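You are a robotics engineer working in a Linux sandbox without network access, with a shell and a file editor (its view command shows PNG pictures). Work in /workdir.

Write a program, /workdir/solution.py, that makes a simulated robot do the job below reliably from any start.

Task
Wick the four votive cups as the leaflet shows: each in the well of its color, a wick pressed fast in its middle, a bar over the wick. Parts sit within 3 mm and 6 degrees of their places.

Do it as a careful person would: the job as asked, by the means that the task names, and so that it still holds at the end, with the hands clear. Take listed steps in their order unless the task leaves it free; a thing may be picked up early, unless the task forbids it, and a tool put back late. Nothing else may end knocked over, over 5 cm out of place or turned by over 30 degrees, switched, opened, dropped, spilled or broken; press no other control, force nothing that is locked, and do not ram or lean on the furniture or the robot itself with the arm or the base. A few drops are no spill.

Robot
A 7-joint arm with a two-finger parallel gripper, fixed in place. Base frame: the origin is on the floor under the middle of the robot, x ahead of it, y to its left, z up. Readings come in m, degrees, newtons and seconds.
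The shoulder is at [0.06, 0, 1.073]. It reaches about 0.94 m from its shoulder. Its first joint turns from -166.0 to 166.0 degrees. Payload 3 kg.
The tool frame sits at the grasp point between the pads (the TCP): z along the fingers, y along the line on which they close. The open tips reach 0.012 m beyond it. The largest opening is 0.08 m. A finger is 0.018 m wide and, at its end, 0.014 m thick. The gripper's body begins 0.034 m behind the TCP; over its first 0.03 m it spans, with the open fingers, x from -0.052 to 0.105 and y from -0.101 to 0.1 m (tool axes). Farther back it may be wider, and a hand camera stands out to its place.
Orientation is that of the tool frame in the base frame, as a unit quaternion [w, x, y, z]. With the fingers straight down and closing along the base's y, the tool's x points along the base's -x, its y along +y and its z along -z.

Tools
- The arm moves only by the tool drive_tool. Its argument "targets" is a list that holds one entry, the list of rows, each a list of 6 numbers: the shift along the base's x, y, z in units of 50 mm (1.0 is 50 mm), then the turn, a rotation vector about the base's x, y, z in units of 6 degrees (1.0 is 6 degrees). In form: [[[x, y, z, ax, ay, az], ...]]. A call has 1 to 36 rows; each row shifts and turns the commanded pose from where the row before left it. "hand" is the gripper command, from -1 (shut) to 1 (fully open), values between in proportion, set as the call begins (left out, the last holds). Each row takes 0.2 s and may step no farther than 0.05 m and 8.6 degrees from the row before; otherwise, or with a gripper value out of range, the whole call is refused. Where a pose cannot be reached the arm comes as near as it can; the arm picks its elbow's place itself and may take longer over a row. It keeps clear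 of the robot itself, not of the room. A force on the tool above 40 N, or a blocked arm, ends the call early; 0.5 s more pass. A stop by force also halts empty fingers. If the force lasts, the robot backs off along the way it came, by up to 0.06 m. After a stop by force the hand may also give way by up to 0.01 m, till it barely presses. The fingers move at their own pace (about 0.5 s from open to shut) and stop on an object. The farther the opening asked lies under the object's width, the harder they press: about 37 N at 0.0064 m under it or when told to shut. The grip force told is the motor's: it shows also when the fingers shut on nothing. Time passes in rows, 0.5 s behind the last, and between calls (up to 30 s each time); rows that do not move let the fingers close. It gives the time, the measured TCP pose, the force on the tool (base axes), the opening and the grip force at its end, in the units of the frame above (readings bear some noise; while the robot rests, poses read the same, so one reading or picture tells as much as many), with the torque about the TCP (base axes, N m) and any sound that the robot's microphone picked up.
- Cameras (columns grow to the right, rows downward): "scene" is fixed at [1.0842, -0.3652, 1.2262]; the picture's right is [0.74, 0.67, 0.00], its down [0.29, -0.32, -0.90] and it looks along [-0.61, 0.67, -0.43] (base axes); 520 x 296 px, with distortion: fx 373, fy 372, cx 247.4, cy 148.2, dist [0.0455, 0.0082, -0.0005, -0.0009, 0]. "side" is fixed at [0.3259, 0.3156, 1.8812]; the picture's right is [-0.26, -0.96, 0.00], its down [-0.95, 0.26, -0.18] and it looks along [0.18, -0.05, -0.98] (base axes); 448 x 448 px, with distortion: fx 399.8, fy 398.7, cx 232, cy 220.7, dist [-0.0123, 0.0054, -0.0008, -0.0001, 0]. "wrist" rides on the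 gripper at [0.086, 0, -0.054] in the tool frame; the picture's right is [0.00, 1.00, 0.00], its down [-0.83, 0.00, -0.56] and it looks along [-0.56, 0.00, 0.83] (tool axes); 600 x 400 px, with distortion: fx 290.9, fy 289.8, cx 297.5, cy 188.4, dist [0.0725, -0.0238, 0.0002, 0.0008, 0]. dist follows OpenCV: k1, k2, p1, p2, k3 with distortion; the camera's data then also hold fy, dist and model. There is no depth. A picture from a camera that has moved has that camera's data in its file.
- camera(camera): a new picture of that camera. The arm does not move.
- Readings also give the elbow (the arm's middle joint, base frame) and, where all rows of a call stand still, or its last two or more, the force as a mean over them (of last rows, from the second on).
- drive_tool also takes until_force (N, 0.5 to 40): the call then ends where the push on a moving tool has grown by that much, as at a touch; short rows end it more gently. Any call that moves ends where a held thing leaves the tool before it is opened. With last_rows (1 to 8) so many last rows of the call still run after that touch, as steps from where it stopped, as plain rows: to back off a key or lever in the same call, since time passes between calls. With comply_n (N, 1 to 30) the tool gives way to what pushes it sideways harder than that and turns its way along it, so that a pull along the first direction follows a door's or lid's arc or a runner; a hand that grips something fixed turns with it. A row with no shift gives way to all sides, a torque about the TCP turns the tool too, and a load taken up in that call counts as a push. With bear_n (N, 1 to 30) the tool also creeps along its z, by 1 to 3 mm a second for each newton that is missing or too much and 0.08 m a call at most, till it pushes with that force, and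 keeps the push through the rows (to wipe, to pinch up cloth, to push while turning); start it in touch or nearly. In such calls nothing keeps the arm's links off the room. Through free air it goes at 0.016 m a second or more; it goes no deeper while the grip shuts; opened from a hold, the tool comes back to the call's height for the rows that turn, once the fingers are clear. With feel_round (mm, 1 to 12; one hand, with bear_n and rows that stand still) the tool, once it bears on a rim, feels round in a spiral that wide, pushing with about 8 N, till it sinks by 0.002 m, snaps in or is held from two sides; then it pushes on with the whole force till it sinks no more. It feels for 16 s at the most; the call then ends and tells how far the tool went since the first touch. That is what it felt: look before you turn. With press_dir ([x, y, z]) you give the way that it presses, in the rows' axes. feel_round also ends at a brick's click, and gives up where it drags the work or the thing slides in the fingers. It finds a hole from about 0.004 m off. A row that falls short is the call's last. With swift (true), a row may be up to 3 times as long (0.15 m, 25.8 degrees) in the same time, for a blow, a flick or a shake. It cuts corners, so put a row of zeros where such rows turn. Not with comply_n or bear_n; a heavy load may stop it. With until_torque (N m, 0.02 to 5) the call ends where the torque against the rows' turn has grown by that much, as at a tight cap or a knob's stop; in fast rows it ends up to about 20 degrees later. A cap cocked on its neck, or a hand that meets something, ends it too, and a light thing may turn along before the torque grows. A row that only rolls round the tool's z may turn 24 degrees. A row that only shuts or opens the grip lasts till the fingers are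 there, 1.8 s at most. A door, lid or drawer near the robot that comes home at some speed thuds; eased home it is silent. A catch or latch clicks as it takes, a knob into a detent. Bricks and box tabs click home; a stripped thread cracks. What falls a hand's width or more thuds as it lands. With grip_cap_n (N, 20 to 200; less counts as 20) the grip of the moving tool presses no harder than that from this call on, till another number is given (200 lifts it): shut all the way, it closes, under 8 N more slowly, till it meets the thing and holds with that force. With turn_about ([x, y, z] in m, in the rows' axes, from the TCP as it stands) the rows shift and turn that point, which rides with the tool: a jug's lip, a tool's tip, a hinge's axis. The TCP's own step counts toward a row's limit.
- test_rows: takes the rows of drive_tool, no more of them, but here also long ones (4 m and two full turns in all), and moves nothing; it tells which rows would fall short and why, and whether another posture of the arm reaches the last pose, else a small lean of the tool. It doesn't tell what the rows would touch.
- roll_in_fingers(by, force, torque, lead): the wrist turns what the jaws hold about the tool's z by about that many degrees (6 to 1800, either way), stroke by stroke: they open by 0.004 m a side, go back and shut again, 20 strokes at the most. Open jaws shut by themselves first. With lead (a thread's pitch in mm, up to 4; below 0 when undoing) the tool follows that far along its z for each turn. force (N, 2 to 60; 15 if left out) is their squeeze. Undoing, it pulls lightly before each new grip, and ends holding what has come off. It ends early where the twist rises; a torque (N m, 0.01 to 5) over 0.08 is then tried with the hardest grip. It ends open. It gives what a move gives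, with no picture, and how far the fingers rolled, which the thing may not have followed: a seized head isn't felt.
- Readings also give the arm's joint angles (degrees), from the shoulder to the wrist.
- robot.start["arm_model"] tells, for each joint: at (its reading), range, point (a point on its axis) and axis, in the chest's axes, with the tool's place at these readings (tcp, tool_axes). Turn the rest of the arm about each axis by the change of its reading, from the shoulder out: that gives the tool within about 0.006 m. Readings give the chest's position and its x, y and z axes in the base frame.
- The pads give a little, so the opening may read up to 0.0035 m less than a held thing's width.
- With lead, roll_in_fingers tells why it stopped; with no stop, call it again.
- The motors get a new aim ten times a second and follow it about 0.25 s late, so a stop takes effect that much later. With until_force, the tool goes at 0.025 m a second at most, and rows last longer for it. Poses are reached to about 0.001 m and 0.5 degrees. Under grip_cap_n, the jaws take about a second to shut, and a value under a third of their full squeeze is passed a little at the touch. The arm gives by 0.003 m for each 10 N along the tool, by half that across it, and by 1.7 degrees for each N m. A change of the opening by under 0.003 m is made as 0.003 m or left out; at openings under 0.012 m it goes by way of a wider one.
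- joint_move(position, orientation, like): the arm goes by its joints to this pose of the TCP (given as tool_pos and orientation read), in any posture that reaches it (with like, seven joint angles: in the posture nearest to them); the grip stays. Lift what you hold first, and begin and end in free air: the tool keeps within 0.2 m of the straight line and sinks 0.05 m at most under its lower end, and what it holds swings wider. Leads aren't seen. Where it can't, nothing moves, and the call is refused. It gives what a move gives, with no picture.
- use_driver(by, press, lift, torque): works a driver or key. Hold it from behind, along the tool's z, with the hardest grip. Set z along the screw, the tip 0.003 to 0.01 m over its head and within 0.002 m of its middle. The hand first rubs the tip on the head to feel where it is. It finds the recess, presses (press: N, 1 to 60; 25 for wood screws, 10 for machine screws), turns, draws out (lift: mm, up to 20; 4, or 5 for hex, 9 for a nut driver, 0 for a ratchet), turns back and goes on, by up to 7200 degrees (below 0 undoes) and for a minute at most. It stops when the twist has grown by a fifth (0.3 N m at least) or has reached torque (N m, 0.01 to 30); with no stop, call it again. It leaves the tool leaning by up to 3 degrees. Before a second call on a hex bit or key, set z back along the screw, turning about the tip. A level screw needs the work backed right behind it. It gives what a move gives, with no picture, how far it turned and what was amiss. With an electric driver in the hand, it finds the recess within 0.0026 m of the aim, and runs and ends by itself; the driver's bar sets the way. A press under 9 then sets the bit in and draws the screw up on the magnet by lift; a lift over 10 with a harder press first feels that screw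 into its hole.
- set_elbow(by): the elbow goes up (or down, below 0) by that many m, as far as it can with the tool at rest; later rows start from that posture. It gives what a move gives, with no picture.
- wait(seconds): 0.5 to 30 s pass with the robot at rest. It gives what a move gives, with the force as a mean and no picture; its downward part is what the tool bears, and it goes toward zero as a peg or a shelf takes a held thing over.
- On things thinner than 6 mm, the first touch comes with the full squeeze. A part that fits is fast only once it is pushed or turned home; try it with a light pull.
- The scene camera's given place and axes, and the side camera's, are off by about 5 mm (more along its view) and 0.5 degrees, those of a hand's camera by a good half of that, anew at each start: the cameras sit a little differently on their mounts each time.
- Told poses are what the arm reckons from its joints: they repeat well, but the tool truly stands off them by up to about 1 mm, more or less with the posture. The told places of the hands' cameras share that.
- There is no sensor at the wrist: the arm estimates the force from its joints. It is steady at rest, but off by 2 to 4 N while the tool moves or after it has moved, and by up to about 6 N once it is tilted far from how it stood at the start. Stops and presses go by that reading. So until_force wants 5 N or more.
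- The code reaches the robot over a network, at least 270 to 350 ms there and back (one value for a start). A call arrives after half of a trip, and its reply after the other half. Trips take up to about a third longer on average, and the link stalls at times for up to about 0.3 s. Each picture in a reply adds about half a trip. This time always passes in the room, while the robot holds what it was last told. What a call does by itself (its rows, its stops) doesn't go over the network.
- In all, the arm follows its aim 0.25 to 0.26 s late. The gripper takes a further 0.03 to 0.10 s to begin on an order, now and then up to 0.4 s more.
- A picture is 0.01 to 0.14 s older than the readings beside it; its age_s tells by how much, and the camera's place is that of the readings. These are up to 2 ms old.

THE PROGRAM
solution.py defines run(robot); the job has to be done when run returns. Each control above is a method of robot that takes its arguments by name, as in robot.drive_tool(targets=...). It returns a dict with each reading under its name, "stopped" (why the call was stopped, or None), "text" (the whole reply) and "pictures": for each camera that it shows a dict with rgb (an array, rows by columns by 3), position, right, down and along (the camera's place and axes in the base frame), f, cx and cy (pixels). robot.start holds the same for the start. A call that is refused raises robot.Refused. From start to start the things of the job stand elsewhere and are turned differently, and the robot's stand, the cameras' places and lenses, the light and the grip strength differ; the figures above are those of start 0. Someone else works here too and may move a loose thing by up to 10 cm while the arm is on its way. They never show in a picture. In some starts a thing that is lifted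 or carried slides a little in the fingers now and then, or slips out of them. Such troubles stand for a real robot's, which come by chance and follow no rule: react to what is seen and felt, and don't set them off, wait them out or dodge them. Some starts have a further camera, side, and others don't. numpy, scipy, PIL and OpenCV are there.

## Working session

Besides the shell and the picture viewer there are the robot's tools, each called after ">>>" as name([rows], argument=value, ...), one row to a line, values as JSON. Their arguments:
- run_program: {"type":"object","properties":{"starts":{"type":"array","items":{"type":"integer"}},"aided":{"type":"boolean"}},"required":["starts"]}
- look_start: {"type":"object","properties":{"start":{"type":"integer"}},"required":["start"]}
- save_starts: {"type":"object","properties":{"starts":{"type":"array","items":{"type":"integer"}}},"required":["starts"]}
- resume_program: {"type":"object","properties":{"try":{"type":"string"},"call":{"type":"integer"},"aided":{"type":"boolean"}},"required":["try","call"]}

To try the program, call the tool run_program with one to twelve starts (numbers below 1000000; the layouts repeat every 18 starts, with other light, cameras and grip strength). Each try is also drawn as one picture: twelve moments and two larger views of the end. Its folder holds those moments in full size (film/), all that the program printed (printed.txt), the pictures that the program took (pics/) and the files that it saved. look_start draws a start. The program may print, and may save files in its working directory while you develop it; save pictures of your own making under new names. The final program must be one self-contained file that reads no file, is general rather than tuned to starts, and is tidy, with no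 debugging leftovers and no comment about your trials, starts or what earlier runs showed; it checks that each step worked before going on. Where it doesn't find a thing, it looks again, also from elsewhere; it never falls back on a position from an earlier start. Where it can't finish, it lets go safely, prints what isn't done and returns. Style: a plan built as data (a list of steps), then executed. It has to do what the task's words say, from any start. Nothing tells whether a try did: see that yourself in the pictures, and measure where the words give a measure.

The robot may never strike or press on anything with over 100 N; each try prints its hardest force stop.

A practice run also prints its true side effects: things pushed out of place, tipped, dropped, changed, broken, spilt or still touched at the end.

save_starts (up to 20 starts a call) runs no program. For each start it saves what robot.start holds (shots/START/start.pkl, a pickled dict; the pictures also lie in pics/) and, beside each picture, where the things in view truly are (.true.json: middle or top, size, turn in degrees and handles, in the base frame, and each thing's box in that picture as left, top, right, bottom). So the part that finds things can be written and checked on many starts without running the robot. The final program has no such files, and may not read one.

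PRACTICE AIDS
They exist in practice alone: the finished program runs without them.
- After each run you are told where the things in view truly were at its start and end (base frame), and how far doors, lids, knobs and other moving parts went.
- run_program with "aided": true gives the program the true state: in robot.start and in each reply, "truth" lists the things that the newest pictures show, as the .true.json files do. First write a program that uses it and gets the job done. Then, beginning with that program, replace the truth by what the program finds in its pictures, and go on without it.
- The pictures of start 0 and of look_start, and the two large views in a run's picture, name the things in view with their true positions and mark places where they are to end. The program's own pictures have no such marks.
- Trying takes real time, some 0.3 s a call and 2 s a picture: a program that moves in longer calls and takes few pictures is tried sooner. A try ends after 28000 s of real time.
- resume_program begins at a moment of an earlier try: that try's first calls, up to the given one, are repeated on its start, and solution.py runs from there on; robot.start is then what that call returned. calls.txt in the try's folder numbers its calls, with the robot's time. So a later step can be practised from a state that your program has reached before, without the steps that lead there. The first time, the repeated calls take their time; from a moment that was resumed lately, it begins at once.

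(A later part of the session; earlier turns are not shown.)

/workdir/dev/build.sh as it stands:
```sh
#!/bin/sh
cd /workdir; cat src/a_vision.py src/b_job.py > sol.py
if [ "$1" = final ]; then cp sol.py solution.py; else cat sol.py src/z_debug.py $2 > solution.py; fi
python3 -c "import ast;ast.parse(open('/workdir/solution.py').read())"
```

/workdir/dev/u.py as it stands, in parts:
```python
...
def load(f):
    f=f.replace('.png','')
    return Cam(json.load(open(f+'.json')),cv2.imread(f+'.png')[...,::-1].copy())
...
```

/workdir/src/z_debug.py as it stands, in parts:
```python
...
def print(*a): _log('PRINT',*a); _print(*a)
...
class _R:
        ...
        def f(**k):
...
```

```bash
cd /workdir && wc -l src/*.py sol.py solution.py && diff dev/b_job_v7.py src/b_job.py | head -400
```

```text
   640 src/a_vision.py
  1073 src/b_job.py
    83 src/z_debug.py
  1713 sol.py
  1713 solution.py
  5222 total
351a352
> IN_FUNNEL, MOST_SWING = 0.0015, 6
367c368
<         self.placed, self.pressed = {colour: {} for colour in COLOURS}, set()
---
>         self.placed, self.proven = {colour: {} for colour in COLOURS}, set()
369c370
<         self.mishap, self.dismissed, self.shunned = None, [], []
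---
>         self.upset, self.clues, self.dismissed, self.shunned = False, {}, [], []
379a381,386
>     def views_from(self, stances):
>         """The views from those of the stances that the arm gets to."""
>         for stance in stances:
>             with contextlib.suppress(Setback):
>                 yield self.look_from(stance)
> 
397a405,422
>     def seat(self, kind, colour):
>         """The pose that a part is to have at this well."""
>         return pose_at(self.well(colour), IN_PLACE[kind], (self.plate.pose[3] + 90) * (kind == "bar"))
> 
>     def sits(self, kind, colour, pose):
>         off = pose - self.seat(kind, colour)
>         off[3] = wrap(off[3], 0, 180) * (kind == "bar")
>         return bool(np.all(np.abs(off) < [0.0025, 0.0025, 0.003, 5.3, 3, 3]))
> 
>     def vacant(self, kind, colour):
>         """The wells at which such a part is still wanted."""
>         return [name for name in ([colour] if colour else COLOURS) if kind not in self.placed[name]]
> 
>     def lose(self, kind, place):
>         """Note that such a part has got out of hand about there; it may have knocked wicks loose."""
>         self.upset, self.clues[kind], self.dismissed = True, place, []
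>         self.proven -= {("wick", colour) for colour in COLOURS if apart(self.well(colour), place) < 0.06}
> 
400,401c425
<         unplaced = sum(kind not in self.placed[name] for name in ([colour] if colour else COLOURS))
<         return unplaced - bool(self.held and (self.held.kind, self.held.colour) == (kind, colour))
---
>         return len(self.vacant(kind, colour)) - bool(self.held and (self.held.kind, self.held.colour) == (kind, colour))
404c428,430
<         return [part for part in self.loose if (part.kind, part.colour) == (kind, colour)]
---
>         """The loose parts of this kind, the surest first."""
>         return sorted((part for part in self.loose if (part.kind, part.colour) == (kind, colour)),
>                       key=lambda part: (part.misses, -part.score))
423c449
<             seen.doubtful, twin = self.mishap is not None, twin_of(seen, self.loose)
---
>             seen.doubtful, twin = self.upset, twin_of(seen, self.loose)
434c460
<             surplus = sorted(self.known(*key), key=lambda part: (part.misses, -part.score))[self.still_loose(*key):]
---
>             surplus = self.known(*key)[self.still_loose(*key):]
441,442c467,469
<             middle = facing(place, distance + more, azimuth(place) + twist, tilt)
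<             stances = [middle + np.r_[0.05 * unit(middle[3] + side), 0, 0] for side in (0, 120, 240)]
---
>             heading = azimuth(place) + twist
>             middle = facing(place + 0.025 * unit(heading), distance + more, heading, tilt)
>             stances = [middle + np.r_[0.05 * unit(heading + side), 0, 0] for side in (0, 120, 240)]
449c476
<         views = [self.look_from(stance) for stance in self.close_stances(part.middle, 0.24)]
---
>         views = list(self.views_from(self.close_stances(part.middle, 0.24)))
453c480
<             floors = (TABLE, PLATE_TOP, SEATED_RIM)[:1 + self.on_plate(part.middle, 0.04) + self.on_plate(part.middle)]
---
>             floors = FLOORS[part.kind][:1 + self.on_plate(part.middle, 0.04) + self.on_plate(part.middle)]
457c484,489
<                 self.loose = [other for other in self.loose if not twin_of(seen, [other])] + [seen]
---
>                 self.loose = [other for other in self.loose if not twin_of(seen, [other])]
>                 for colour in self.vacant(seen.kind, seen.colour):
>                     if self.sits(seen.kind, colour, pose):
>                         self.placed[colour][seen.kind] = seen
>                         raise Setback(f"the {seen.kind} has turned up in its place at the {colour} well")
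>                 self.loose.append(seen)
474c506,508
<         for seen in sorted(strips, key=promise, reverse=True)[:3]:
---
>         seats = [Part(key[0], self.seat(key[0], colour), colour=key[1]) for colour in self.vacant(*key)]
>         seats = [seat for seat in seats if apart(seat.pose, near) < 0.07 and not twin_of(seat, self.dismissed + self.loose)]
>         for seen in seats + sorted(strips, key=promise, reverse=True)[:3]:
485c519
<         if self.mishap is not None:
---
>         if self.upset:
487,490c521
<         for stance in stances:
<             if not set(keys).intersection(self.missing()):
<                 return
<             view = self.look_from(stance)
---
>         for view in self.views_from(stances):
492c523
<             for key in keys if self.mishap is not None else ():
---
>             for key in keys if self.upset else ():
496c527,529
<         self.mishap, self.dismissed = near if self.mishap is None else self.mishap, []
---
>             if not set(keys).intersection(self.missing()):
>                 return
>         self.upset, self.dismissed = True, []
567d599
<         """Give up a part that has slipped out; over a well, it is taken to have fallen into it."""
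569,574c601,602
<             kind = self.held.kind
<             self.mishap, self.dismissed = self.arm.place, []
<             for colour in COLOURS:
<                 if self.held and kind not in self.placed[colour] and apart(self.well(colour), self.arm.place) < 0.008:
<                     self.let_go(colour)
<             self.held = None
---
>             kind, self.held = self.held.kind, None
>             self.lose(kind, self.arm.place)
590,594c618,631
<         self.clear_doubts((kind, colour))
<         if (kind, colour) in self.missing():
<             places = [part.pose for part in self.known(kind, colour) if part.misses] + [self.mishap, self.arm.place]
<             self.search([(kind, colour)], next(place for place in places if place is not None))
<         options = [(part, *best_grip(part, self.obstacles(part), self.shunned)) for part in self.known(kind, colour)]
---
>         """The part to take next, and the grip for it. One that lies on the plate is in the way and comes first."""
>         def trouble(option):
>             part, _, cost = option
>             return cost + 200 * (part.misses + max(0.8 - part.score, 0)) - 500 * self.on_plate(part.middle)
> 
>         key = kind, colour
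>         self.clear_doubts(key)
>         if key in self.missing():
>             places = [part.pose for part in self.known(*key) if part.misses] + [self.arm.place]
>             self.search([key], self.clues.get(kind, places[0]))
>         if key not in self.missing():
>             self.clues.pop(kind, None)
>         options = [(part, *best_grip(part, self.obstacles(part), self.shunned))
>                    for part in self.known(*key)[:self.still_loose(*key)]]
598c635
<         return min(options, key=lambda option: option[2] + 200 * (option[0].misses + max(0.8 - option[0].score, 0)))[:2]
---
>         return min(options, key=trouble)[:2]
617c654
<             part.misses, part.doubtful = part.misses + 1, self.mishap is not None
---
>             part.misses, part.doubtful = part.misses + 1, self.upset
628c665,666
<             if free and self.confirm(part, self.look()) and apart(grip.stance(part), self.arm.place) < 0.0025:
---
>             leeway = 0.0025 if part.standing else 0.006
>             if free and self.confirm(part, self.look()) and apart(grip.stance(part), self.arm.place) < leeway:
728,730c766,772
<         kind, spread, search, leans = HELD[self.held.kind]
<         pose, quality = measure(kind, view, [self.held_pose() + [0, 0, 0, 0, 0, lean] for lean in leans], spread, search)
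<         if quality < GOOD_FIT:
---
>         kind = self.held.kind
>         shape, spread, search, leans = HELD[kind]
>         pose, quality = measure(shape, view, [self.held_pose() + [0, 0, 0, 0, 0, lean] for lean in leans], spread, search)
>         swing = wick_swing(view, self.arm.stance) if kind == "wick" else 0
>         if abs(swing) > MOST_SWING:
>             self.held_grip = replace(self.held_grip, tilt=swing, apt=False)
>         if quality < GOOD_FIT or not self.ready():
733d774
<             kind = self.held.kind
742,743c783,784
<         pose, quality = measure("rim", self.without_bar(colour, view), pose_at(self.well(colour), SEATED_RIM),
<                                 STANDING["cup"], (0.003, 0.003, 0))
---
>         pose, quality = measure("rim", self.without_bar(colour, view), self.seat("cup", colour), STANDING["cup"],
>                                 (0.003, 0.003, 0))
744a786
>             self.proven -= {("cup", colour), ("wick", colour)}
769c811
<         part.pose = pose_at(self.well(colour), IN_PLACE[part.kind], self.arm.stance[3] * (part.kind == "bar"))
---
>         part.pose = self.seat(part.kind, colour)
779,780d820
<         part = self.placed[colour][kind]
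<         wanted = pose_at(self.well(colour), IN_PLACE[kind], wrap(self.plate.pose[3] + 90, part.pose[3], 180))
783,787c823,826
<             wanted[:2] = self.well(colour)[:2]
<             seen = view if kind == "bar" else self.without_bar(colour, view)
<             pose, quality = measure(kind, seen, wanted, SEATED[kind], (0.003, 0.003, 0))
<             off = np.abs(pose - wanted)
<             if quality > GOOD_FIT and np.all(off < [0.0025, 0.0025, 0.003, 5, 3, 3]):
---
>             seen, seat = view if kind == "bar" else self.without_bar(colour, view), self.seat(kind, colour)
>             pose, quality = measure(kind, seen, seat, SEATED[kind], (0.003, 0.003, 0))
>             if quality > GOOD_FIT and self.sits(kind, colour, pose):
>                 self.proven.add((kind, colour))
789,792c828,830
<         del self.placed[colour][kind]
<         twists = range(-40, 41, 4) if kind == "bar" else [0]
<         pose, quality = measure(kind, seen, [wanted + [0, 0, 0.004, twist, 0, 0] for twist in twists], FREE, (0.012, 0.012, 0.005))
<         self.mishap = self.well(colour)
---
>         part = self.unplace(kind, colour)
>         guesses = [seat + [0, 0, 0.004, twist, 0, 0] for twist in (range(-40, 41, 4) if kind == "bar" else [0])]
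>         pose, quality = measure(kind, seen, guesses, FREE, (0.012, 0.012, 0.005))
796a835,839
>     def unplace(self, kind, colour):
>         self.lose(kind, self.well(colour))
>         self.proven.discard((kind, colour))
>         return self.placed[colour].pop(kind)
> 
839c882,883
<         self.search(self.missing(), self.arm.place)
---
>         if self.missing():
>             self.search(self.missing(), self.arm.place)
874a919,920
>         if ("cup", colour) not in self.proven:
>             self.seat_cup(colour)
885c931
<         self.pressed.add(colour)
---
>         self.proven.add(("wick", colour))
948a995
>             self.unplace("wick", colour)
952a1000
>         """Set the bar's funnel on the wick's tip and let it slide down: a bar still held could lever the wick loose."""
954,955d1001
<             if colour not in self.pressed:
<                 self.fix_wick(colour)
956a1003,1005
>             if ("wick", colour) not in self.proven:
>                 self.fix_wick(colour)
>                 self.fetch("bar")
960c1009
<             self.arm.shift(-0.011 * UP, 0.006)
---
>             self.arm.shift(-0.014 * UP, 0.006)
963,964c1012
<             seated = self.arm.place[2] + IN_PLACE["bar"] - bar[2]
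<             self.arm.ease((seated + 0.001 - self.arm.place[2]) * UP)
---
>             self.arm.shift((WICK_TIP - IN_FUNNEL + BAR_HEIGHT - bar[2]) * UP, 0.003)
966,968d1013
<             if self.arm.place[2] > seated + 0.003:
<                 self.pressed.discard(colour)
<                 raise Setback("the bar does not go down onto the cup")
1013c1058
< ATTEMPTS = 4
---
> ATTEMPTS = 6
```

```bash
cd /workdir && cp src/b_job.py dev/b_job_v8.py && cp src/a_vision.py dev/a_vision_v8.py && sh dev/build.sh final && cmp sol.py solution.py
```

```text
(no output)
```

>>> run_program(starts=[200,201,202,203,204,205,206,207,208,209,210,211], aided=false)

```text
start 200: the program ran to its end; ended at 733 s after 482 calls; force stops 0; side effects: none; picture: runs/055_start200/film.png
truly, at the start (base frame, m): pouring plate middle [0.31, 0.586, 0.75], turned -139.0 degrees; white votive cup middle [0.185, 0.658, 0.766], turned -85.0 degrees; votive wick middle [0.48, 0.448, 0.777], turned 171.0 degrees; centering bar middle [0.407, 0.47, 0.747], turned 150.0 degrees; green votive cup middle [0.11, 0.576, 0.766], turned 19.0 degrees; votive wick middle [0.541, 0.441, 0.777], turned 87.0 degrees; centering bar middle [0.617, 0.508, 0.747], turned -142.0 degrees; blue votive cup middle [0.028, 0.644, 0.766], turned 163.0 degrees; votive wick middle [0.721, 0.342, 0.777], turned -60.0 degrees; centering bar middle [0.67, 0.463, 0.747], turned -103.0 degrees; red votive cup middle [0.109, 0.736, 0.766], turned 79.0 degrees; votive wick middle [0.693, 0.29, 0.777], turned -7.0 degrees; centering bar middle [0.518, 0.128, 0.747], turned 28.0 degrees
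truly, at the end (base frame, m): pouring plate middle [0.31, 0.586, 0.75], turned -139.0 degrees; white votive cup middle [0.414, 0.662, 0.778], turned -29.0 degrees; votive wick middle [0.413, 0.662, 0.795], turned -108.0 degrees; centering bar middle [0.221, 0.491, 0.806], turned 131.0 degrees; green votive cup middle [0.349, 0.605, 0.778], turned 30.0 degrees; votive wick middle [0.349, 0.606, 0.796], turned -168.0 degrees; centering bar middle [0.349, 0.606, 0.806], turned -48.0 degrees; blue votive cup middle [0.285, 0.549, 0.778], turned -141.0 degrees; votive wick middle [0.284, 0.548, 0.795], turned 49.0 degrees; centering bar middle [0.284, 0.549, 0.806], turned -48.0 degrees; red votive cup middle [0.22, 0.491, 0.778], turned 121.0 degrees; votive wick middle [0.221, 0.491, 0.795], turned 72.0 degrees; centering bar middle [0.414, 0.662, 0.806], turned 132.0 degrees
truly, parts that move: blue mailer right inner wall turns from 90 (shut) to 0 (open) degrees: 0 at the start, 0 to 0 on the way, 0 at the end
All four cups are wicked.

start 201: the program crashed; ended at 710 s after 426 calls; force stops 0; side effects: none; picture: runs/055_start201/film.png
truly, at the start (base frame, m): pouring plate middle [0.444, 0.598, 0.75], turned 124.0 degrees; white votive cup middle [0.101, 0.637, 0.766], turned -91.0 degrees; votive wick middle [0.569, 0.375, 0.777], turned 154.0 degrees; centering bar middle [0.429, 0.342, 0.747], turned -171.0 degrees; green votive cup middle [0.254, 0.508, 0.766], turned -152.0 degrees; votive wick middle [0.694, 0.447, 0.777], turned -36.0 degrees; centering bar middle [0.666, 0.337, 0.747], turned -168.0 degrees; blue votive cup middle [0.228, 0.752, 0.766], turned -94.0 degrees; votive wick middle [0.741, 0.241,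 0.777], turned -167.0 degrees; centering bar middle [0.66, 0.198, 0.747], turned -142.0 degrees; red votive cup middle [0.356, 0.409, 0.766], turned -79.0 degrees; votive wick middle [0.815, 0.212, 0.777], turned -158.0 degrees; centering bar middle [0.793, 0.305, 0.747], turned 82.0 degrees
truly, at the end (base frame, m): pouring plate middle [0.444, 0.597, 0.75], turned 124.0 degrees; white votive cup middle [0.505, 0.482, 0.778], turned -147.0 degrees; votive wick middle [0.362, 0.697, 0.796], turned 153.0 degrees; centering bar middle [0.429, 0.342, 0.747], turned -171.0 degrees; green votive cup middle [0.458, 0.555, 0.778], turned 180.0 degrees; votive wick middle [0.504, 0.481, 0.795], turned -26.0 degrees; centering bar middle [0.504, 0.481, 0.806], turned -146.0 degrees; blue votive cup middle [0.409, 0.625, 0.778], turned -131.0 degrees; votive wick middle [0.457, 0.554, 0.795], turned -146.0 degrees; centering bar middle [0.643, 0.223, 0.748], turned -141.0 degrees; red votive cup middle [0.363, 0.697, 0.778], turned -106.0 degrees; votive wick middle [0.409, 0.625, 0.796], turned -145.0 degrees; centering bar middle [0.793, 0.305, 0.747], turned 82.0 degrees
truly, parts that move: blue mailer right inner wall turns from 90 (shut) to 0 (open) degrees: 0 at the start, 0 to 0 on the way, 0 at the end
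green cup: the cup does not sit right in the fingers
bar on the green cup: the bar slipped out of the fingers
Traceback (most recent call last):
  File "solution.py", line 1706, in run
    step.action(job, *step.arguments)
    ~~~~~~~~~~~^^^^^^^^^^^^^^^^^^^^^^
  File "solution.py", line 1642, in lay_bar
    self.fetch("bar")
    ~~~~~~~~~~^^^^^^^
  File "solution.py", line 1369, in fetch
    part, grip = self.choose(kind, colour)
                 ~~~~~~~~~~~^^^^^^^^^^^^^^
  File "solution.py", line 1267, in choose
    self.search([key], self.clues.get(kind, places[0]))
    ~~~~~~~~~~~^^^^^^^^^^^^^^^^^^^^^^^^^^^^^^^^^^^^^^^^
  File "solution.py", line 1160, in search
    stances = self.close_stances(pose_at(near, TABLE), 0.3)[:2] + stances
              ~~~~~~~~~~~~~~~~~~^^^^^^^^^^^^^^^^^^^^^^^^^^^
  File "solution.py", line 1108, in close_stances
    middle = facing(place + 0.025 * unit(heading), distance + more, heading, tilt)
                    ~~~~~~^~~~~~~~~~~~~~~~~~~~~~~
ValueError: operands could not be broadcast together with shapes (6,) (3,)

start 202: the program ran to its end; ended at 738 s after 443 calls; force stops 0; side effects: none; picture: runs/055_start202/film.png
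truly, at the start (base frame, m): pouring plate middle [0.012, 0.654, 0.75], turned 1.0 degrees; white votive cup middle [-0.153, 0.51, 0.766], turned 112.0 degrees; votive wick middle [0.274, 0.728, 0.777], turned 17.0 degrees; centering bar middle [0.361, 0.532, 0.747], turned 109.0 degrees; green votive cup middle [0.261, 0.593, 0.766], turned -113.0 degrees; votive wick middle [0.299, 0.528, 0.777], turned -14.0 degrees; centering bar middle [0.389, 0.724, 0.747], turned 25.0 degrees; blue votive cup middle [-0.056, 0.419, 0.766], turned 61.0 degrees; votive wick middle [0.439, 0.579, 0.777], turned 26.0 degrees; centering bar middle [0.433, 0.412, 0.747], turned 128.0 degrees; red votive cup middle [0.1, 0.507, 0.766], turned -19.0 degrees; votive wick middle [0.534, 0.517, 0.777], turned 75.0 degrees; centering bar middle [0.543, 0.405, 0.747], turned 93.0 degrees
truly, at the end (base frame, m): pouring plate middle [0.011, 0.654, 0.75], turned 1.0 degrees; white votive cup middle [-0.117, 0.664, 0.778], turned 82.0 degrees; votive wick middle [0.14, 0.667, 0.796], turned 31.0 degrees; centering bar middle [-0.117, 0.665, 0.806], turned 91.0 degrees; green votive cup middle [-0.031, 0.665, 0.778], turned 13.0 degrees; votive wick middle [-0.117, 0.665, 0.796], turned 31.0 degrees; centering bar middle [0.14, 0.668, 0.806], turned 91.0 degrees; blue votive cup middle [0.054, 0.666, 0.778], turned 47.0 degrees; votive wick middle [-0.031, 0.665, 0.796], turned 31.0 degrees; centering bar middle [0.054, 0.667, 0.806], turned 90.0 degrees; red votive cup middle [0.14, 0.667, 0.778], turned -18.0 degrees; votive wick middle [0.055, 0.667, 0.795], turned 91.0 degrees; centering bar middle [-0.031, 0.664, 0.806], turned 91.0 degrees
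truly, parts that move: blue mailer right inner wall turns from 90 (shut) to 0 (open) degrees: 0 at the start, 0 to 0 on the way, 0 at the end
All four cups are wicked.

start 203: the program ran to its end; ended at 897 s after 543 calls; force stops 0; side effects: none; picture: runs/055_start203/film.png
truly, at the start (base frame, m): pouring plate middle [0.165, 0.588, 0.75], turned -165.0 degrees; white votive cup middle [-0.24, 0.633, 0.766], turned 113.0 degrees; votive wick middle [0.309, 0.722, 0.777], turned -15.0 degrees; centering bar middle [0.415, 0.502, 0.747], turned 90.0 degrees; green votive cup middle [-0.125, 0.729, 0.766], turned -5.0 degrees; votive wick middle [0.408, 0.68, 0.777], turned 7.0 degrees; centering bar middle [0.473, 0.764, 0.747], turned -55.0 degrees; blue votive cup middle [-0.302, 0.519, 0.766], turned 59.0 degrees; votive wick middle [0.408, 0.642, 0.777], turned -3.0 degrees; centering bar middle [0.468, 0.554, 0.747], turned -66.0 degrees; red votive cup middle [-0.085, 0.543, 0.766], turned -169.0 degrees; votive wick middle [0.455, 0.657, 0.777], turned -35.0 degrees; centering bar middle [0.518, 0.46, 0.747], turned 110.0 degrees
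truly, at the end (base frame, m): pouring plate middle [0.165, 0.588, 0.75], turned -165.0 degrees; white votive cup middle [0.292, 0.609, 0.778], turned 98.0 degrees; votive wick middle [0.292, 0.609, 0.796], turned 45.0 degrees; centering bar middle [0.209, 0.588, 0.806], turned 105.0 degrees; green votive cup middle [0.21, 0.588, 0.778], turned 10.0 degrees; votive wick middle [0.127, 0.565, 0.796], turned -15.0 degrees; centering bar middle [0.043, 0.544, 0.806], turned 105.0 degrees; blue votive cup middle [0.126, 0.566, 0.778], turned 44.0 degrees; votive wick middle [0.044, 0.543, 0.796], turned -76.0 degrees; centering bar middle [0.127, 0.565, 0.806], turned -76.0 degrees; red votive cup middle [0.043, 0.544, 0.778], turned -170.0 degrees; votive wick middle [0.209, 0.588, 0.795], turned 44.0 degrees; centering bar middle [0.292, 0.609, 0.806], turned 105.0 degrees
truly, parts that move: blue mailer right inner wall turns from 90 (shut) to 0 (open) degrees: 0 at the start, 0 to 0 on the way, 0 at the end
wick in the white cup: the wick does not sit right in the fingers
All four cups are wicked.

start 204: the program ran to its end; ended at 710 s after 435 calls; force stops 0; side effects: none; picture: runs/055_start204/film.png
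truly, at the start (base frame, m): pouring plate middle [0.263, 0.59, 0.75], turned 83.0 degrees; white votive cup middle [-0.205, 0.556, 0.766], turned -34.0 degrees; votive wick middle [0.433, 0.571, 0.777], turned -24.0 degrees; centering bar middle [0.118, 0.645, 0.747], turned -75.0 degrees; green votive cup middle [-0.121, 0.665, 0.766], turned -124.0 degrees; votive wick middle [0.381, 0.567, 0.777], turned -9.0 degrees; centering bar middle [0.437, 0.503, 0.747], turned 90.0 degrees; blue votive cup middle [-0.089, 0.494, 0.766], turned 103.0 degrees; votive wick middle [0.401, 0.728, 0.777], turned -13.0 degrees; centering bar middle [0.438, 0.63, 0.747], turned 12.0 degrees; red votive cup middle [0.007, 0.52, 0.766], turned -14.0 degrees; votive wick middle [0.453, 0.674, 0.777], turned 20.0 degrees; centering bar middle [0.549, 0.481, 0.747], turned 44.0 degrees
truly, at the end (base frame, m): pouring plate middle [0.263, 0.59, 0.75], turned 83.0 degrees; white votive cup middle [0.236, 0.463, 0.778], turned -161.0 degrees; votive wick middle [0.246, 0.549, 0.796], turned -67.0 degrees; centering bar middle [0.267, 0.719, 0.806], turned -6.0 degrees; green votive cup middle [0.246, 0.549, 0.778], turned 124.0 degrees; votive wick middle [0.256, 0.635, 0.795], turned -127.0 degrees; centering bar middle [0.246, 0.548, 0.806], turned -7.0 degrees; blue votive cup middle [0.256, 0.635, 0.778], turned 66.0 degrees; votive wick middle [0.267, 0.719, 0.795], turned 113.0 degrees; centering bar middle [0.257, 0.635, 0.806], turned -7.0 degrees; red votive cup middle [0.267, 0.72, 0.778], turned 69.0 degrees; votive wick middle [0.236, 0.463, 0.795], turned -67.0 degrees; centering bar middle [0.236, 0.463, 0.806], turned -7.0 degrees
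truly, parts that move: blue mailer right inner wall turns from 90 (shut) to 0 (open) degrees: 0 at the start, 0 to 0 on the way, 0 at the end
All four cups are wicked.

start 205: the program crashed; ended at 167 s after 84 calls; force stops 0; side effects: none; picture: runs/055_start205/film.png
truly, at the start (base frame, m): pouring plate middle [0.511, 0.427, 0.75], turned -45.0 degrees; white votive cup middle [0.393, 0.386, 0.766], turned -175.0 degrees; votive wick middle [0.703, 0.414, 0.777], turned -35.0 degrees; centering bar middle [0.681, 0.462, 0.747], turned -117.0 degrees; green votive cup middle [0.547, 0.564, 0.766], turned -4.0 degrees; votive wick middle [0.697, 0.285, 0.777], turned -52.0 degrees; centering bar middle [0.635, 0.204, 0.747], turned -75.0 degrees; blue votive cup middle [0.434, 0.716, 0.766], turned -163.0 degrees; votive wick middle [0.721, 0.335, 0.777], turned -59.0 degrees; centering bar middle [0.658, 0.088, 0.747], turned -101.0 degrees; red votive cup middle [0.164, 0.624, 0.766], turned 100.0 degrees; votive wick middle [0.707, 0.222, 0.777], turned -13.0 degrees; centering bar middle [0.756, 0.136, 0.747], turned 46.0 degrees
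truly, at the end (base frame, m): pouring plate middle [0.511, 0.427, 0.75], turned -45.0 degrees; white votive cup middle [0.429, 0.528, 0.778], turned -175.0 degrees; votive wick middle [0.703, 0.414, 0.777], turned -35.0 degrees; centering bar middle [0.681, 0.462, 0.747], turned -117.0 degrees; green votive cup middle [0.489, 0.467, 0.778], turned 175.0 degrees; votive wick middle [0.697, 0.285, 0.777], turned -52.0 degrees; centering bar middle [0.635, 0.204, 0.747], turned -75.0 degrees; blue votive cup middle [0.359, 0.423, 0.766], turned -174.0 degrees; votive wick middle [0.721, 0.335, 0.777], turned -59.0 degrees; centering bar middle [0.658, 0.088, 0.747], turned -101.0 degrees; red votive cup middle [0.164, 0.624, 0.766], turned 100.0 degrees; votive wick middle [0.707, 0.222, 0.777], turned -13.0 degrees; centering bar middle [0.756, 0.136, 0.747], turned 46.0 degrees
blue cup: the cup slipped out of the fingers
Traceback (most recent call last):
  File "solution.py", line 1706, in run
    step.action(job, *step.arguments)
    ~~~~~~~~~~~^^^^^^^^^^^^^^^^^^^^^^
  File "solution.py", line 1542, in seat_cup
    self.fetch("cup", colour)
    ~~~~~~~~~~^^^^^^^^^^^^^^^
  File "solution.py", line 1369, in fetch
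    part, grip = self.choose(kind, colour)
                 ~~~~~~~~~~~^^^^^^^^^^^^^^
  File "solution.py", line 1267, in choose
    self.search([key], self.clues.get(kind, places[0]))
    ~~~~~~~~~~~^^^^^^^^^^^^^^^^^^^^^^^^^^^^^^^^^^^^^^^^
  File "solution.py", line 1160, in search
    stances = self.close_stances(pose_at(near, TABLE), 0.3)[:2] + stances
              ~~~~~~~~~~~~~~~~~~^^^^^^^^^^^^^^^^^^^^^^^^^^^
  File "solution.py", line 1108, in close_stances
    middle = facing(place + 0.025 * unit(heading), distance + more, heading, tilt)
                    ~~~~~~^~~~~~~~~~~~~~~~~~~~~~~
ValueError: operands could not be broadcast together with shapes (6,) (3,)

start 206: the program ran to its end; ended at 857 s after 481 calls; force stops 0; side effects: none; picture: runs/055_start206/film.png
truly, at the start (base frame, m): pouring plate middle [0.069, 0.605, 0.75], turned 32.0 degrees; white votive cup middle [-0.237, 0.749, 0.766], turned 44.0 degrees; votive wick middle [0.255, 0.78, 0.777], turned -15.0 degrees; centering bar middle [0.282, 0.592, 0.747], turned 106.0 degrees; green votive cup middle [-0.187, 0.563, 0.766], turned -122.0 degrees; votive wick middle [0.311, 0.759, 0.777], turned -25.0 degrees; centering bar middle [0.319, 0.481, 0.747], turned 119.0 degrees; blue votive cup middle [-0.305, 0.489, 0.766], turned 6.0 degrees; votive wick middle [0.388, 0.803, 0.777], turned -4.0 degrees; centering bar middle [0.366, 0.565, 0.747], turned -38.0 degrees; red votive cup middle [-0.272, 0.654, 0.766], turned 6.0 degrees; votive wick middle [0.365, 0.706, 0.777], turned -20.0 degrees; centering bar middle [0.463, 0.595, 0.747], turned -104.0 degrees
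truly, at the end (base frame, m): pouring plate middle [0.069, 0.605, 0.75], turned 32.0 degrees; white votive cup middle [-0.047, 0.547, 0.778], turned 54.0 degrees; votive wick middle [0.1, 0.637, 0.795], turned 2.0 degrees; centering bar middle [0.172, 0.682, 0.806], turned 119.0 degrees; green votive cup middle [0.027, 0.592, 0.778], turned -91.0 degrees; votive wick middle [0.027, 0.592, 0.795], turned -1.0 degrees; centering bar middle [0.027, 0.592, 0.806], turned 122.0 degrees; blue votive cup middle [0.1, 0.637, 0.778], turned 12.0 degrees; votive wick middle [0.172, 0.683, 0.796], turned 121.0 degrees; centering bar middle [0.1, 0.638, 0.806], turned -58.0 degrees; red votive cup middle [0.173, 0.683, 0.778], turned 7.0 degrees; votive wick middle [-0.047, 0.547, 0.795], turned 62.0 degrees; centering bar middle [-0.047, 0.547, 0.806], turned -58.0 degrees
truly, parts that move: blue mailer right inner wall turns from 90 (shut) to 0 (open) degrees: 0 at the start, 0 to 0 on the way, 0 at the end
All four cups are wicked.

start 207: the program crashed; ended at 393 s after 239 calls; force stops 0; side effects: none; picture: runs/055_start207/film.png
truly, at the start (base frame, m): pouring plate middle [0.341, 0.551, 0.75], turned -161.0 degrees; white votive cup middle [0.154, 0.75, 0.766], turned -28.0 degrees; votive wick middle [0.504, 0.486, 0.777], turned -151.0 degrees; centering bar middle [0.376, 0.355, 0.747], turned 65.0 degrees; green votive cup middle [0.094, 0.622, 0.766], turned 23.0 degrees; votive wick middle [0.515, 0.337, 0.777], turned -25.0 degrees; centering bar middle [0.435, 0.27, 0.747], turned 16.0 degrees; blue votive cup middle [0.034, 0.758, 0.766], turned 179.0 degrees; votive wick middle [0.572, 0.466, 0.777], turned -63.0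 degrees; centering bar middle [0.635, 0.51, 0.747], turned -13.0 degrees; red votive cup middle [0.289, 0.768, 0.766], turned -89.0 degrees; votive wick middle [0.545, 0.304, 0.777], turned 144.0 degrees; centering bar middle [0.5, 0.245, 0.747], turned -162.0 degrees
truly, at the end (base frame, m): pouring plate middle [0.341, 0.551, 0.75], turned -161.0 degrees; white votive cup middle [0.467, 0.583, 0.778], turned -9.0 degrees; votive wick middle [0.386, 0.555, 0.795], turned -131.0 degrees; centering bar middle [0.376, 0.355, 0.747], turned 65.0 degrees; green votive cup middle [0.386, 0.554, 0.778], turned 42.0 degrees; votive wick middle [0.515, 0.337, 0.777], turned -25.0 degrees; centering bar middle [0.435, 0.27, 0.747], turned 16.0 degrees; blue votive cup middle [0.305, 0.525, 0.778], turned -162.0 degrees; votive wick middle [0.466, 0.583, 0.796], turned -10.0 degrees; centering bar middle [0.635, 0.51, 0.747], turned -13.0 degrees; red votive cup middle [0.224, 0.498, 0.778], turned -48.0 degrees; votive wick middle [0.399, 0.414, 0.777], turned -109.0 degrees; centering bar middle [0.5, 0.245, 0.747], turned -162.0 degrees; leaflet middle [0.519, 0.831, 0.873], turned -41.0 degrees
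truly, parts that move: blue mailer right inner wall turns from 90 (shut) to 0 (open) degrees: 0 at the start, 0 to 0 on the way, 0 at the end
wick in the blue cup: the wick slipped out of the fingers
Traceback (most recent call last):
  File "solution.py", line 1706, in run
    step.action(job, *step.arguments)
    ~~~~~~~~~~~^^^^^^^^^^^^^^^^^^^^^^
  File "solution.py", line 1562, in fix_wick
    self.fetch("wick")
    ~~~~~~~~~~^^^^^^^^
  File "solution.py", line 1369, in fetch
    part, grip = self.choose(kind, colour)
                 ~~~~~~~~~~~^^^^^^^^^^^^^^
  File "solution.py", line 1267, in choose
    self.search([key], self.clues.get(kind, places[0]))
    ~~~~~~~~~~~^^^^^^^^^^^^^^^^^^^^^^^^^^^^^^^^^^^^^^^^
  File "solution.py", line 1160, in search
    stances = self.close_stances(pose_at(near, TABLE), 0.3)[:2] + stances
              ~~~~~~~~~~~~~~~~~~^^^^^^^^^^^^^^^^^^^^^^^^^^^
  File "solution.py", line 1108, in close_stances
    middle = facing(place + 0.025 * unit(heading), distance + more, heading, tilt)
                    ~~~~~~^~~~~~~~~~~~~~~~~~~~~~~
ValueError: operands could not be broadcast together with shapes (6,) (3,)

start 208: the program ran to its end; ended at 718 s after 457 calls; force stops 0; side effects: none; picture: runs/055_start208/film.png
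truly, at the start (base frame, m): pouring plate middle [0.378, 0.42, 0.75], turned -124.0 degrees; white votive cup middle [0.3, 0.601, 0.766], turned -44.0 degrees; votive wick middle [0.499, 0.205, 0.777], turned 46.0 degrees; centering bar middle [0.595, 0.359, 0.747], turned 33.0 degrees; green votive cup middle [0.2, 0.558, 0.766], turned -153.0 degrees; votive wick middle [0.579, 0.263, 0.777], turned -54.0 degrees; centering bar middle [0.65, 0.314, 0.747], turned 119.0 degrees; blue votive cup middle [0.199, 0.716, 0.766], turned 154.0 degrees; votive wick middle [0.709, 0.206, 0.777], turned -15.0 degrees; centering bar middle [0.603, 0.178, 0.747], turned -58.0 degrees; red votive cup middle [0.442, 0.266, 0.766], turned -133.0 degrees; votive wick middle [0.769, 0.123, 0.777], turned -105.0 degrees; centering bar middle [0.564, 0.029, 0.747], turned -166.0 degrees
truly, at the end (base frame, m): pouring plate middle [0.378, 0.42, 0.75], turned -124.0 degrees; white votive cup middle [0.459, 0.521, 0.778], turned -153.0 degrees; votive wick middle [0.459, 0.521, 0.795], turned -30.0 degrees; centering bar middle [0.316, 0.306, 0.806], turned -34.0 degrees; green votive cup middle [0.412, 0.45, 0.778], turned 98.0 degrees; votive wick middle [0.412, 0.45, 0.795], turned -94.0 degrees; centering bar middle [0.365, 0.377, 0.806], turned 146.0 degrees; blue votive cup middle [0.365, 0.377, 0.778], turned 45.0 degrees; votive wick middle [0.366, 0.377, 0.795], turned -94.0 degrees; centering bar middle [0.412, 0.45, 0.806], turned -34.0 degrees; red votive cup middle [0.317, 0.306, 0.778], turned -108.0 degrees; votive wick middle [0.316, 0.305, 0.795], turned -154.0 degrees; centering bar middle [0.459, 0.521, 0.806], turned 147.0 degrees; leaflet middle [0.609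, 0.673, 0.873], turned -42.0 degrees
truly, parts that move: blue mailer right inner wall turns from 90 (shut) to 0 (open) degrees: 0 at the start, 0 to 0 on the way, 0 at the end
All four cups are wicked.

start 209: the program ran to its end; ended at 729 s after 443 calls; force stops 0; side effects: none; picture: runs/055_start209/film.png
truly, at the start (base frame, m): pouring plate middle [0.128, 0.572, 0.75], turned -6.0 degrees; white votive cup middle [-0.071, 0.416, 0.766], turned -59.0 degrees; votive wick middle [0.335, 0.539, 0.777], turned 8.0 degrees; centering bar middle [0.312, 0.434, 0.747], turned -142.0 degrees; green votive cup middle [-0.122, 0.599, 0.766], turned -139.0 degrees; votive wick middle [0.413, 0.54, 0.777], turned -149.0 degrees; centering bar middle [0.369, 0.45, 0.747], turned 90.0 degrees; blue votive cup middle [-0.252, 0.621, 0.766], turned 95.0 degrees; votive wick middle [0.384, 0.703, 0.777], turned 6.0 degrees; centering bar middle [0.474, 0.659, 0.747], turned -62.0 degrees; red votive cup middle [0.131, 0.432, 0.766], turned -148.0 degrees; votive wick middle [0.394, 0.629, 0.777], turned 15.0 degrees; centering bar middle [0.476, 0.377, 0.747], turned 91.0 degrees
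truly, at the end (base frame, m): pouring plate middle [0.128, 0.572, 0.75], turned -6.0 degrees; white votive cup middle [0.001, 0.597, 0.778], turned -80.0 degrees; votive wick middle [0.257, 0.57, 0.795], turned 84.0 degrees; centering bar middle [0.172, 0.58, 0.806], turned -96.0 degrees; green votive cup middle [0.086, 0.587, 0.778], turned -85.0 degrees; votive wick middle [0.172, 0.58, 0.795], turned -93.0 degrees; centering bar middle [0.258, 0.571, 0.806], turned 85.0 degrees; blue votive cup middle [0.172, 0.58, 0.778], turned 60.0 degrees; votive wick middle [0.086, 0.587, 0.795], turned 23.0 degrees; centering bar middle [0.086, 0.587, 0.806], turned -96.0 degrees; red votive cup middle [0.257, 0.57, 0.778], turned -139.0 degrees; votive wick middle [0.001, 0.597, 0.796], turned 24.0 degrees; centering bar middle [0.001, 0.597, 0.806], turned 82.0 degrees; leaflet middle [0.124, 0.81, 0.873], turned 8.0 degrees
truly, parts that move: blue mailer right lid wing turns from 90 (shut) to 0 (open) degrees: 0 at the start, 0 to 0 on the way, 0 at the end
All four cups are wicked.

start 210: the program ran to its end; ended at 666 s after 418 calls; force stops 0; side effects: none; picture: runs/055_start210/film.png
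truly, at the start (base frame, m): pouring plate middle [0.016, 0.619, 0.75], turned -79.0 degrees; white votive cup middle [-0.274, 0.671, 0.766], turned 142.0 degrees; votive wick middle [0.156, 0.679, 0.777], turned 160.0 degrees; centering bar middle [0.273, 0.581, 0.747], turned -15.0 degrees; green votive cup middle [-0.153, 0.484, 0.766], turned 32.0 degrees; votive wick middle [0.261, 0.635, 0.777], turned 6.0 degrees; centering bar middle [0.251, 0.496, 0.747], turned 56.0 degrees; blue votive cup middle [-0.309, 0.47, 0.766], turned -48.0 degrees; votive wick middle [0.317, 0.661, 0.777], turned 14.0 degrees; centering bar middle [0.345, 0.546, 0.747], turned 102.0 degrees; red votive cup middle [-0.169, 0.577, 0.766], turned -145.0 degrees; votive wick middle [0.362, 0.657, 0.777], turned -164.0 degrees; centering bar middle [0.438, 0.592, 0.747], turned 46.0 degrees
truly, at the end (base frame, m): pouring plate middle [0.016, 0.619, 0.75], turned -79.0 degrees; white votive cup middle [0.004, 0.748, 0.778], turned 33.0 degrees; votive wick middle [0.005, 0.748, 0.796], turned 71.0 degrees; centering bar middle [0.037, 0.578, 0.806], turned 11.0 degrees; green votive cup middle [0.02, 0.663, 0.778], turned -61.0 degrees; votive wick middle [0.02, 0.663, 0.795], turned -49.0 degrees; centering bar middle [0.02, 0.663, 0.806], turned 11.0 degrees; blue votive cup middle [0.036, 0.579, 0.778], turned -172.0 degrees; votive wick middle [0.054, 0.494, 0.796], turned -52.0 degrees; centering bar middle [0.054, 0.494, 0.806], turned 11.0 degrees; red votive cup middle [0.053, 0.494, 0.778], turned 121.0 degrees; votive wick middle [0.037, 0.578, 0.795], turned -169.0 degrees; centering bar middle [0.004, 0.747, 0.806], turned 11.0 degrees
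truly, parts that move: blue mailer right inner wall turns from 90 (shut) to 0 (open) degrees: 0 at the start, 0 to 0 on the way, 0 at the end
All four cups are wicked.

start 211: the program ran to its end; ended at 772 s after 444 calls; force stops 0; side effects: none; picture: runs/055_start211/film.png
truly, at the start (base frame, m): pouring plate middle [0.431, 0.484, 0.75], turned 46.0 degrees; white votive cup middle [0.168, 0.582, 0.766], turned -126.0 degrees; votive wick middle [0.69, 0.404, 0.777], turned 168.0 degrees; centering bar middle [0.506, 0.363, 0.747], turned 65.0 degrees; green votive cup middle [0.248, 0.5, 0.766], turned -122.0 degrees; votive wick middle [0.739, 0.222, 0.777], turned -13.0 degrees; centering bar middle [0.743, 0.372, 0.747], turned -162.0 degrees; blue votive cup middle [0.381, 0.763, 0.766], turned 67.0 degrees; votive wick middle [0.631, 0.27, 0.777], turned -73.0 degrees; centering bar middle [0.625, 0.121, 0.747], turned 78.0 degrees; red votive cup middle [0.286, 0.645, 0.766], turned -47.0 degrees; votive wick middle [0.722, 0.114, 0.777], turned -175.0 degrees; centering bar middle [0.773, 0.152, 0.747], turned 175.0 degrees
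truly, at the end (base frame, m): pouring plate middle [0.431, 0.484, 0.75], turned 46.0 degrees; white votive cup middle [0.333, 0.4, 0.778], turned -66.0 degrees; votive wick middle [0.392, 0.461, 0.795], turned -104.0 degrees; centering bar middle [0.512, 0.585, 0.806], turned 136.0 degrees; green votive cup middle [0.393, 0.461, 0.778], turned 29.0 degrees; votive wick middle [0.512, 0.586, 0.795], turned 139.0 degrees; centering bar middle [0.393, 0.461, 0.806], turned -44.0 degrees; blue votive cup middle [0.452, 0.523, 0.778], turned -141.0 degrees; votive wick middle [0.333, 0.399, 0.795], turned 16.0 degrees; centering bar middle [0.452, 0.523, 0.806], turned 137.0 degrees; red votive cup middle [0.512, 0.585, 0.778], turned 13.0 degrees; votive wick middle [0.452, 0.523, 0.795], turned -45.0 degrees; centering bar middle [0.333, 0.4, 0.806], turned -45.0 degrees
truly, parts that move: blue mailer right inner wall turns from 90 (shut) to 0 (open) degrees: 0 at the start, 0 to 0 on the way, 0 at the end
All four cups are wicked.
```

```bash
cd /workdir && sed -i 's/middle = facing(place + 0.025 \* unit(heading)/middle = facing(place[:3] + 0.025 * unit(heading)/' src/b_job.py && grep -n "0.025 \* unit(heading)" src/b_job.py && sh dev/build.sh final; ls runs/055_start203 | head; head -5 runs/055_start203/calls.txt; ls runs/055_start203/pics | head -8; ls runs/055_start203/pics | wc -l; python3 - <<'EOF'
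import glob,json,numpy as np
for s in (203,201):
    fs=sorted(glob.glob(f'runs/055_start{s}/pics/*_wrist.json'),key=lambda f:int(f.split('/')[-1].split('_')[0]))
    print(s,[(int(f.split('/')[-1].split('_')[0]),np.round(json.load(open(f))['position'],2).tolist()) for f in fs[10:62]])
EOF
```

```text
468:            middle = facing(place[:3] + 0.025 * unit(heading), distance + more, heading, tilt)
calls.txt
film
film.png
pics
printed.txt
solution.py
1 3.5 s drive_tool
2 3.9 s camera
3 6.6 s drive_tool
4 7.0 s camera
5 9.7 s drive_tool
000_scene.json
000_scene.png
000_side.json
000_side.png
000_wrist.json
000_wrist.png
002_wrist.json
002_wrist.png
376
203 [(26, [0.09, 0.56, 1.01]), (29, [-0.2, 0.56, 0.93]), (31, [-0.2, 0.56, 0.87]), (35, [-0.2, 0.56, 0.83]), (41, [0.32, 0.53, 0.92]), (44, [0.31, 0.53, 0.87]), (50, [0.31, 0.53, 0.94]), (53, [-0.13, 0.64, 0.93]), (56, [-0.12, 0.64, 0.87]), (60, [-0.13, 0.64, 0.83]), (66, [0.23, 0.51, 0.92]), (68, [0.23, 0.51, 0.87]), (75, [0.23, 0.51, 0.94]), (77, [-0.26, 0.44, 0.93]), (80, [-0.26, 0.45, 0.87]), (83, [-0.26, 0.45, 0.83]), (90, [0.15, 0.48, 0.92]), (92, [0.15, 0.48, 0.87]), (94, [0.15, 0.48, 0.87]), (97, [0.15, 0.48, 0.87]), (103, [0.15, 0.48, 0.94]), (105, [-0.07, 0.46, 0.93]), (107, [-0.06, 0.46, 0.87]), (111, [-0.06, 0.46, 0.83]), (117, [0.07, 0.46, 0.92]), (119, [0.07, 0.46, 0.87]), (125, [0.07, 0.46, 0.94]), (127, [0.29, 0.64, 0.96]), (129, [0.29, 0.64, 0.9]), (133, [0.29, 0.64, 0.86]), (137, [0.32, 0.53, 0.94]), (138, [0.32, 0.53, 0.94]), (147, [-0.07, 0.62, 0.96]), (150, [-0.11, 0.64, 0.96]), (152, [-0.11, 0.64, 0.9]), (155, [-0.11, 0.64, 0.86]), (161, [0.32, 0.53, 0.94]), (162, [0.32, 0.53, 0.94]), (164, [0.31, 0.53, 0.94]), (166, [0.31, 0.53, 0.94]), (168, [0.32, 0.53, 0.94]), (170, [0.31, 0.53, 0.94]), (177, [0.31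, 0.53, 0.94]), (179, [0.35, 0.54, 0.93]), (181, [0.28, 0.52, 0.93]), (184, [0.31, 0.53, 0.91]), (187, [0.31, 0.53, 0.9]), (189, [0.32, 0.53, 0.9]), (190, [0.32, 0.53, 0.9]), (192, [0.32, 0.53, 0.9]), (194, [0.31, 0.53, 0.9]), (201, [0.31, 0.53, 0.9])]
201 [(25, [0.37, 0.6, 1.01]), (28, [0.1, 0.55, 0.93]), (30, [0.1, 0.55, 0.87]), (34, [0.1, 0.55, 0.83]), (40, [0.43, 0.44, 0.92]), (42, [0.43, 0.44, 0.87]), (45, [0.43, 0.44, 0.87]), (53, [0.43, 0.44, 0.94]), (55, [0.21, 0.43, 0.93]), (58, [0.21, 0.43, 0.87]), (61, [0.21, 0.43, 0.83]), (68, [0.39, 0.51, 0.92]), (70, [0.39, 0.51, 0.87]), (73, [0.39, 0.51, 0.87]), (83, [0.21, 0.43, 0.93]), (85, [0.21, 0.43, 0.87]), (89, [0.21, 0.43, 0.83]), (95, [0.39, 0.51, 0.92]), (97, [0.39, 0.51, 0.87]), (99, [0.39, 0.51, 0.87]), (105, [0.39, 0.51, 0.94]), (107, [0.2, 0.67, 0.93]), (110, [0.21, 0.67, 0.87]), (113, [0.21, 0.67, 0.83]), (119, [0.34, 0.58, 0.92]), (122, [0.34, 0.58, 0.87]), (129, [0.34, 0.58, 0.94]), (131, [0.31, 0.33, 0.93]), (134, [0.31, 0.33, 0.87]), (137, [0.31, 0.33, 0.83]), (143, [0.29, 0.65, 0.92]), (145, [0.29, 0.65, 0.87]), (147, [0.29, 0.65, 0.87]), (153, [0.29, 0.65, 0.94]), (155, [0.62, 0.4, 0.96]), (157, [0.62, 0.4, 0.9]), (161, [0.62, 0.4, 0.86]), (166, [0.43, 0.43, 0.94]), (167, [0.43, 0.43, 0.94]), (169, [0.43, 0.43, 0.94]), (176, [0.43, 0.43, 0.94]), (178, [0.46, 0.4, 0.93]), (180, [0.41, 0.47, 0.93]), (183, [0.43, 0.43, 0.91]), (186, [0.43, 0.43, 0.9]), (188, [0.43, 0.43, 0.9]), (189, [0.43, 0.43, 0.9]), (191, [0.43, 0.43, 0.9]), (197, [0.43, 0.43, 0.9]), (204, [0.43, 0.43, 0.9]), (212, [0.43, 0.43, 0.9]), (218, [0.43, 0.43, 0.9])]
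```

```bash
cd /workdir && python3 - <<'EOF'
import cv2,numpy as np,sys,json
sys.path[:0]=['.','dev']
fs=['runs/055_start203/pics/133_wrist.png','runs/055_start203/pics/138_wrist.png','runs/055_start203/pics/162_wrist.png','runs/055_start201/pics/045_wrist.png','runs/055_start201/pics/070_wrist.png','runs/055_start201/pics/073_wrist.png']
im=[cv2.imread(f) for f in fs]
cv2.imwrite('/tmp/a.png',np.vstack([np.hstack(im[:3]),np.hstack(im[3:])]))
EOF
```

```text
(no output)
```

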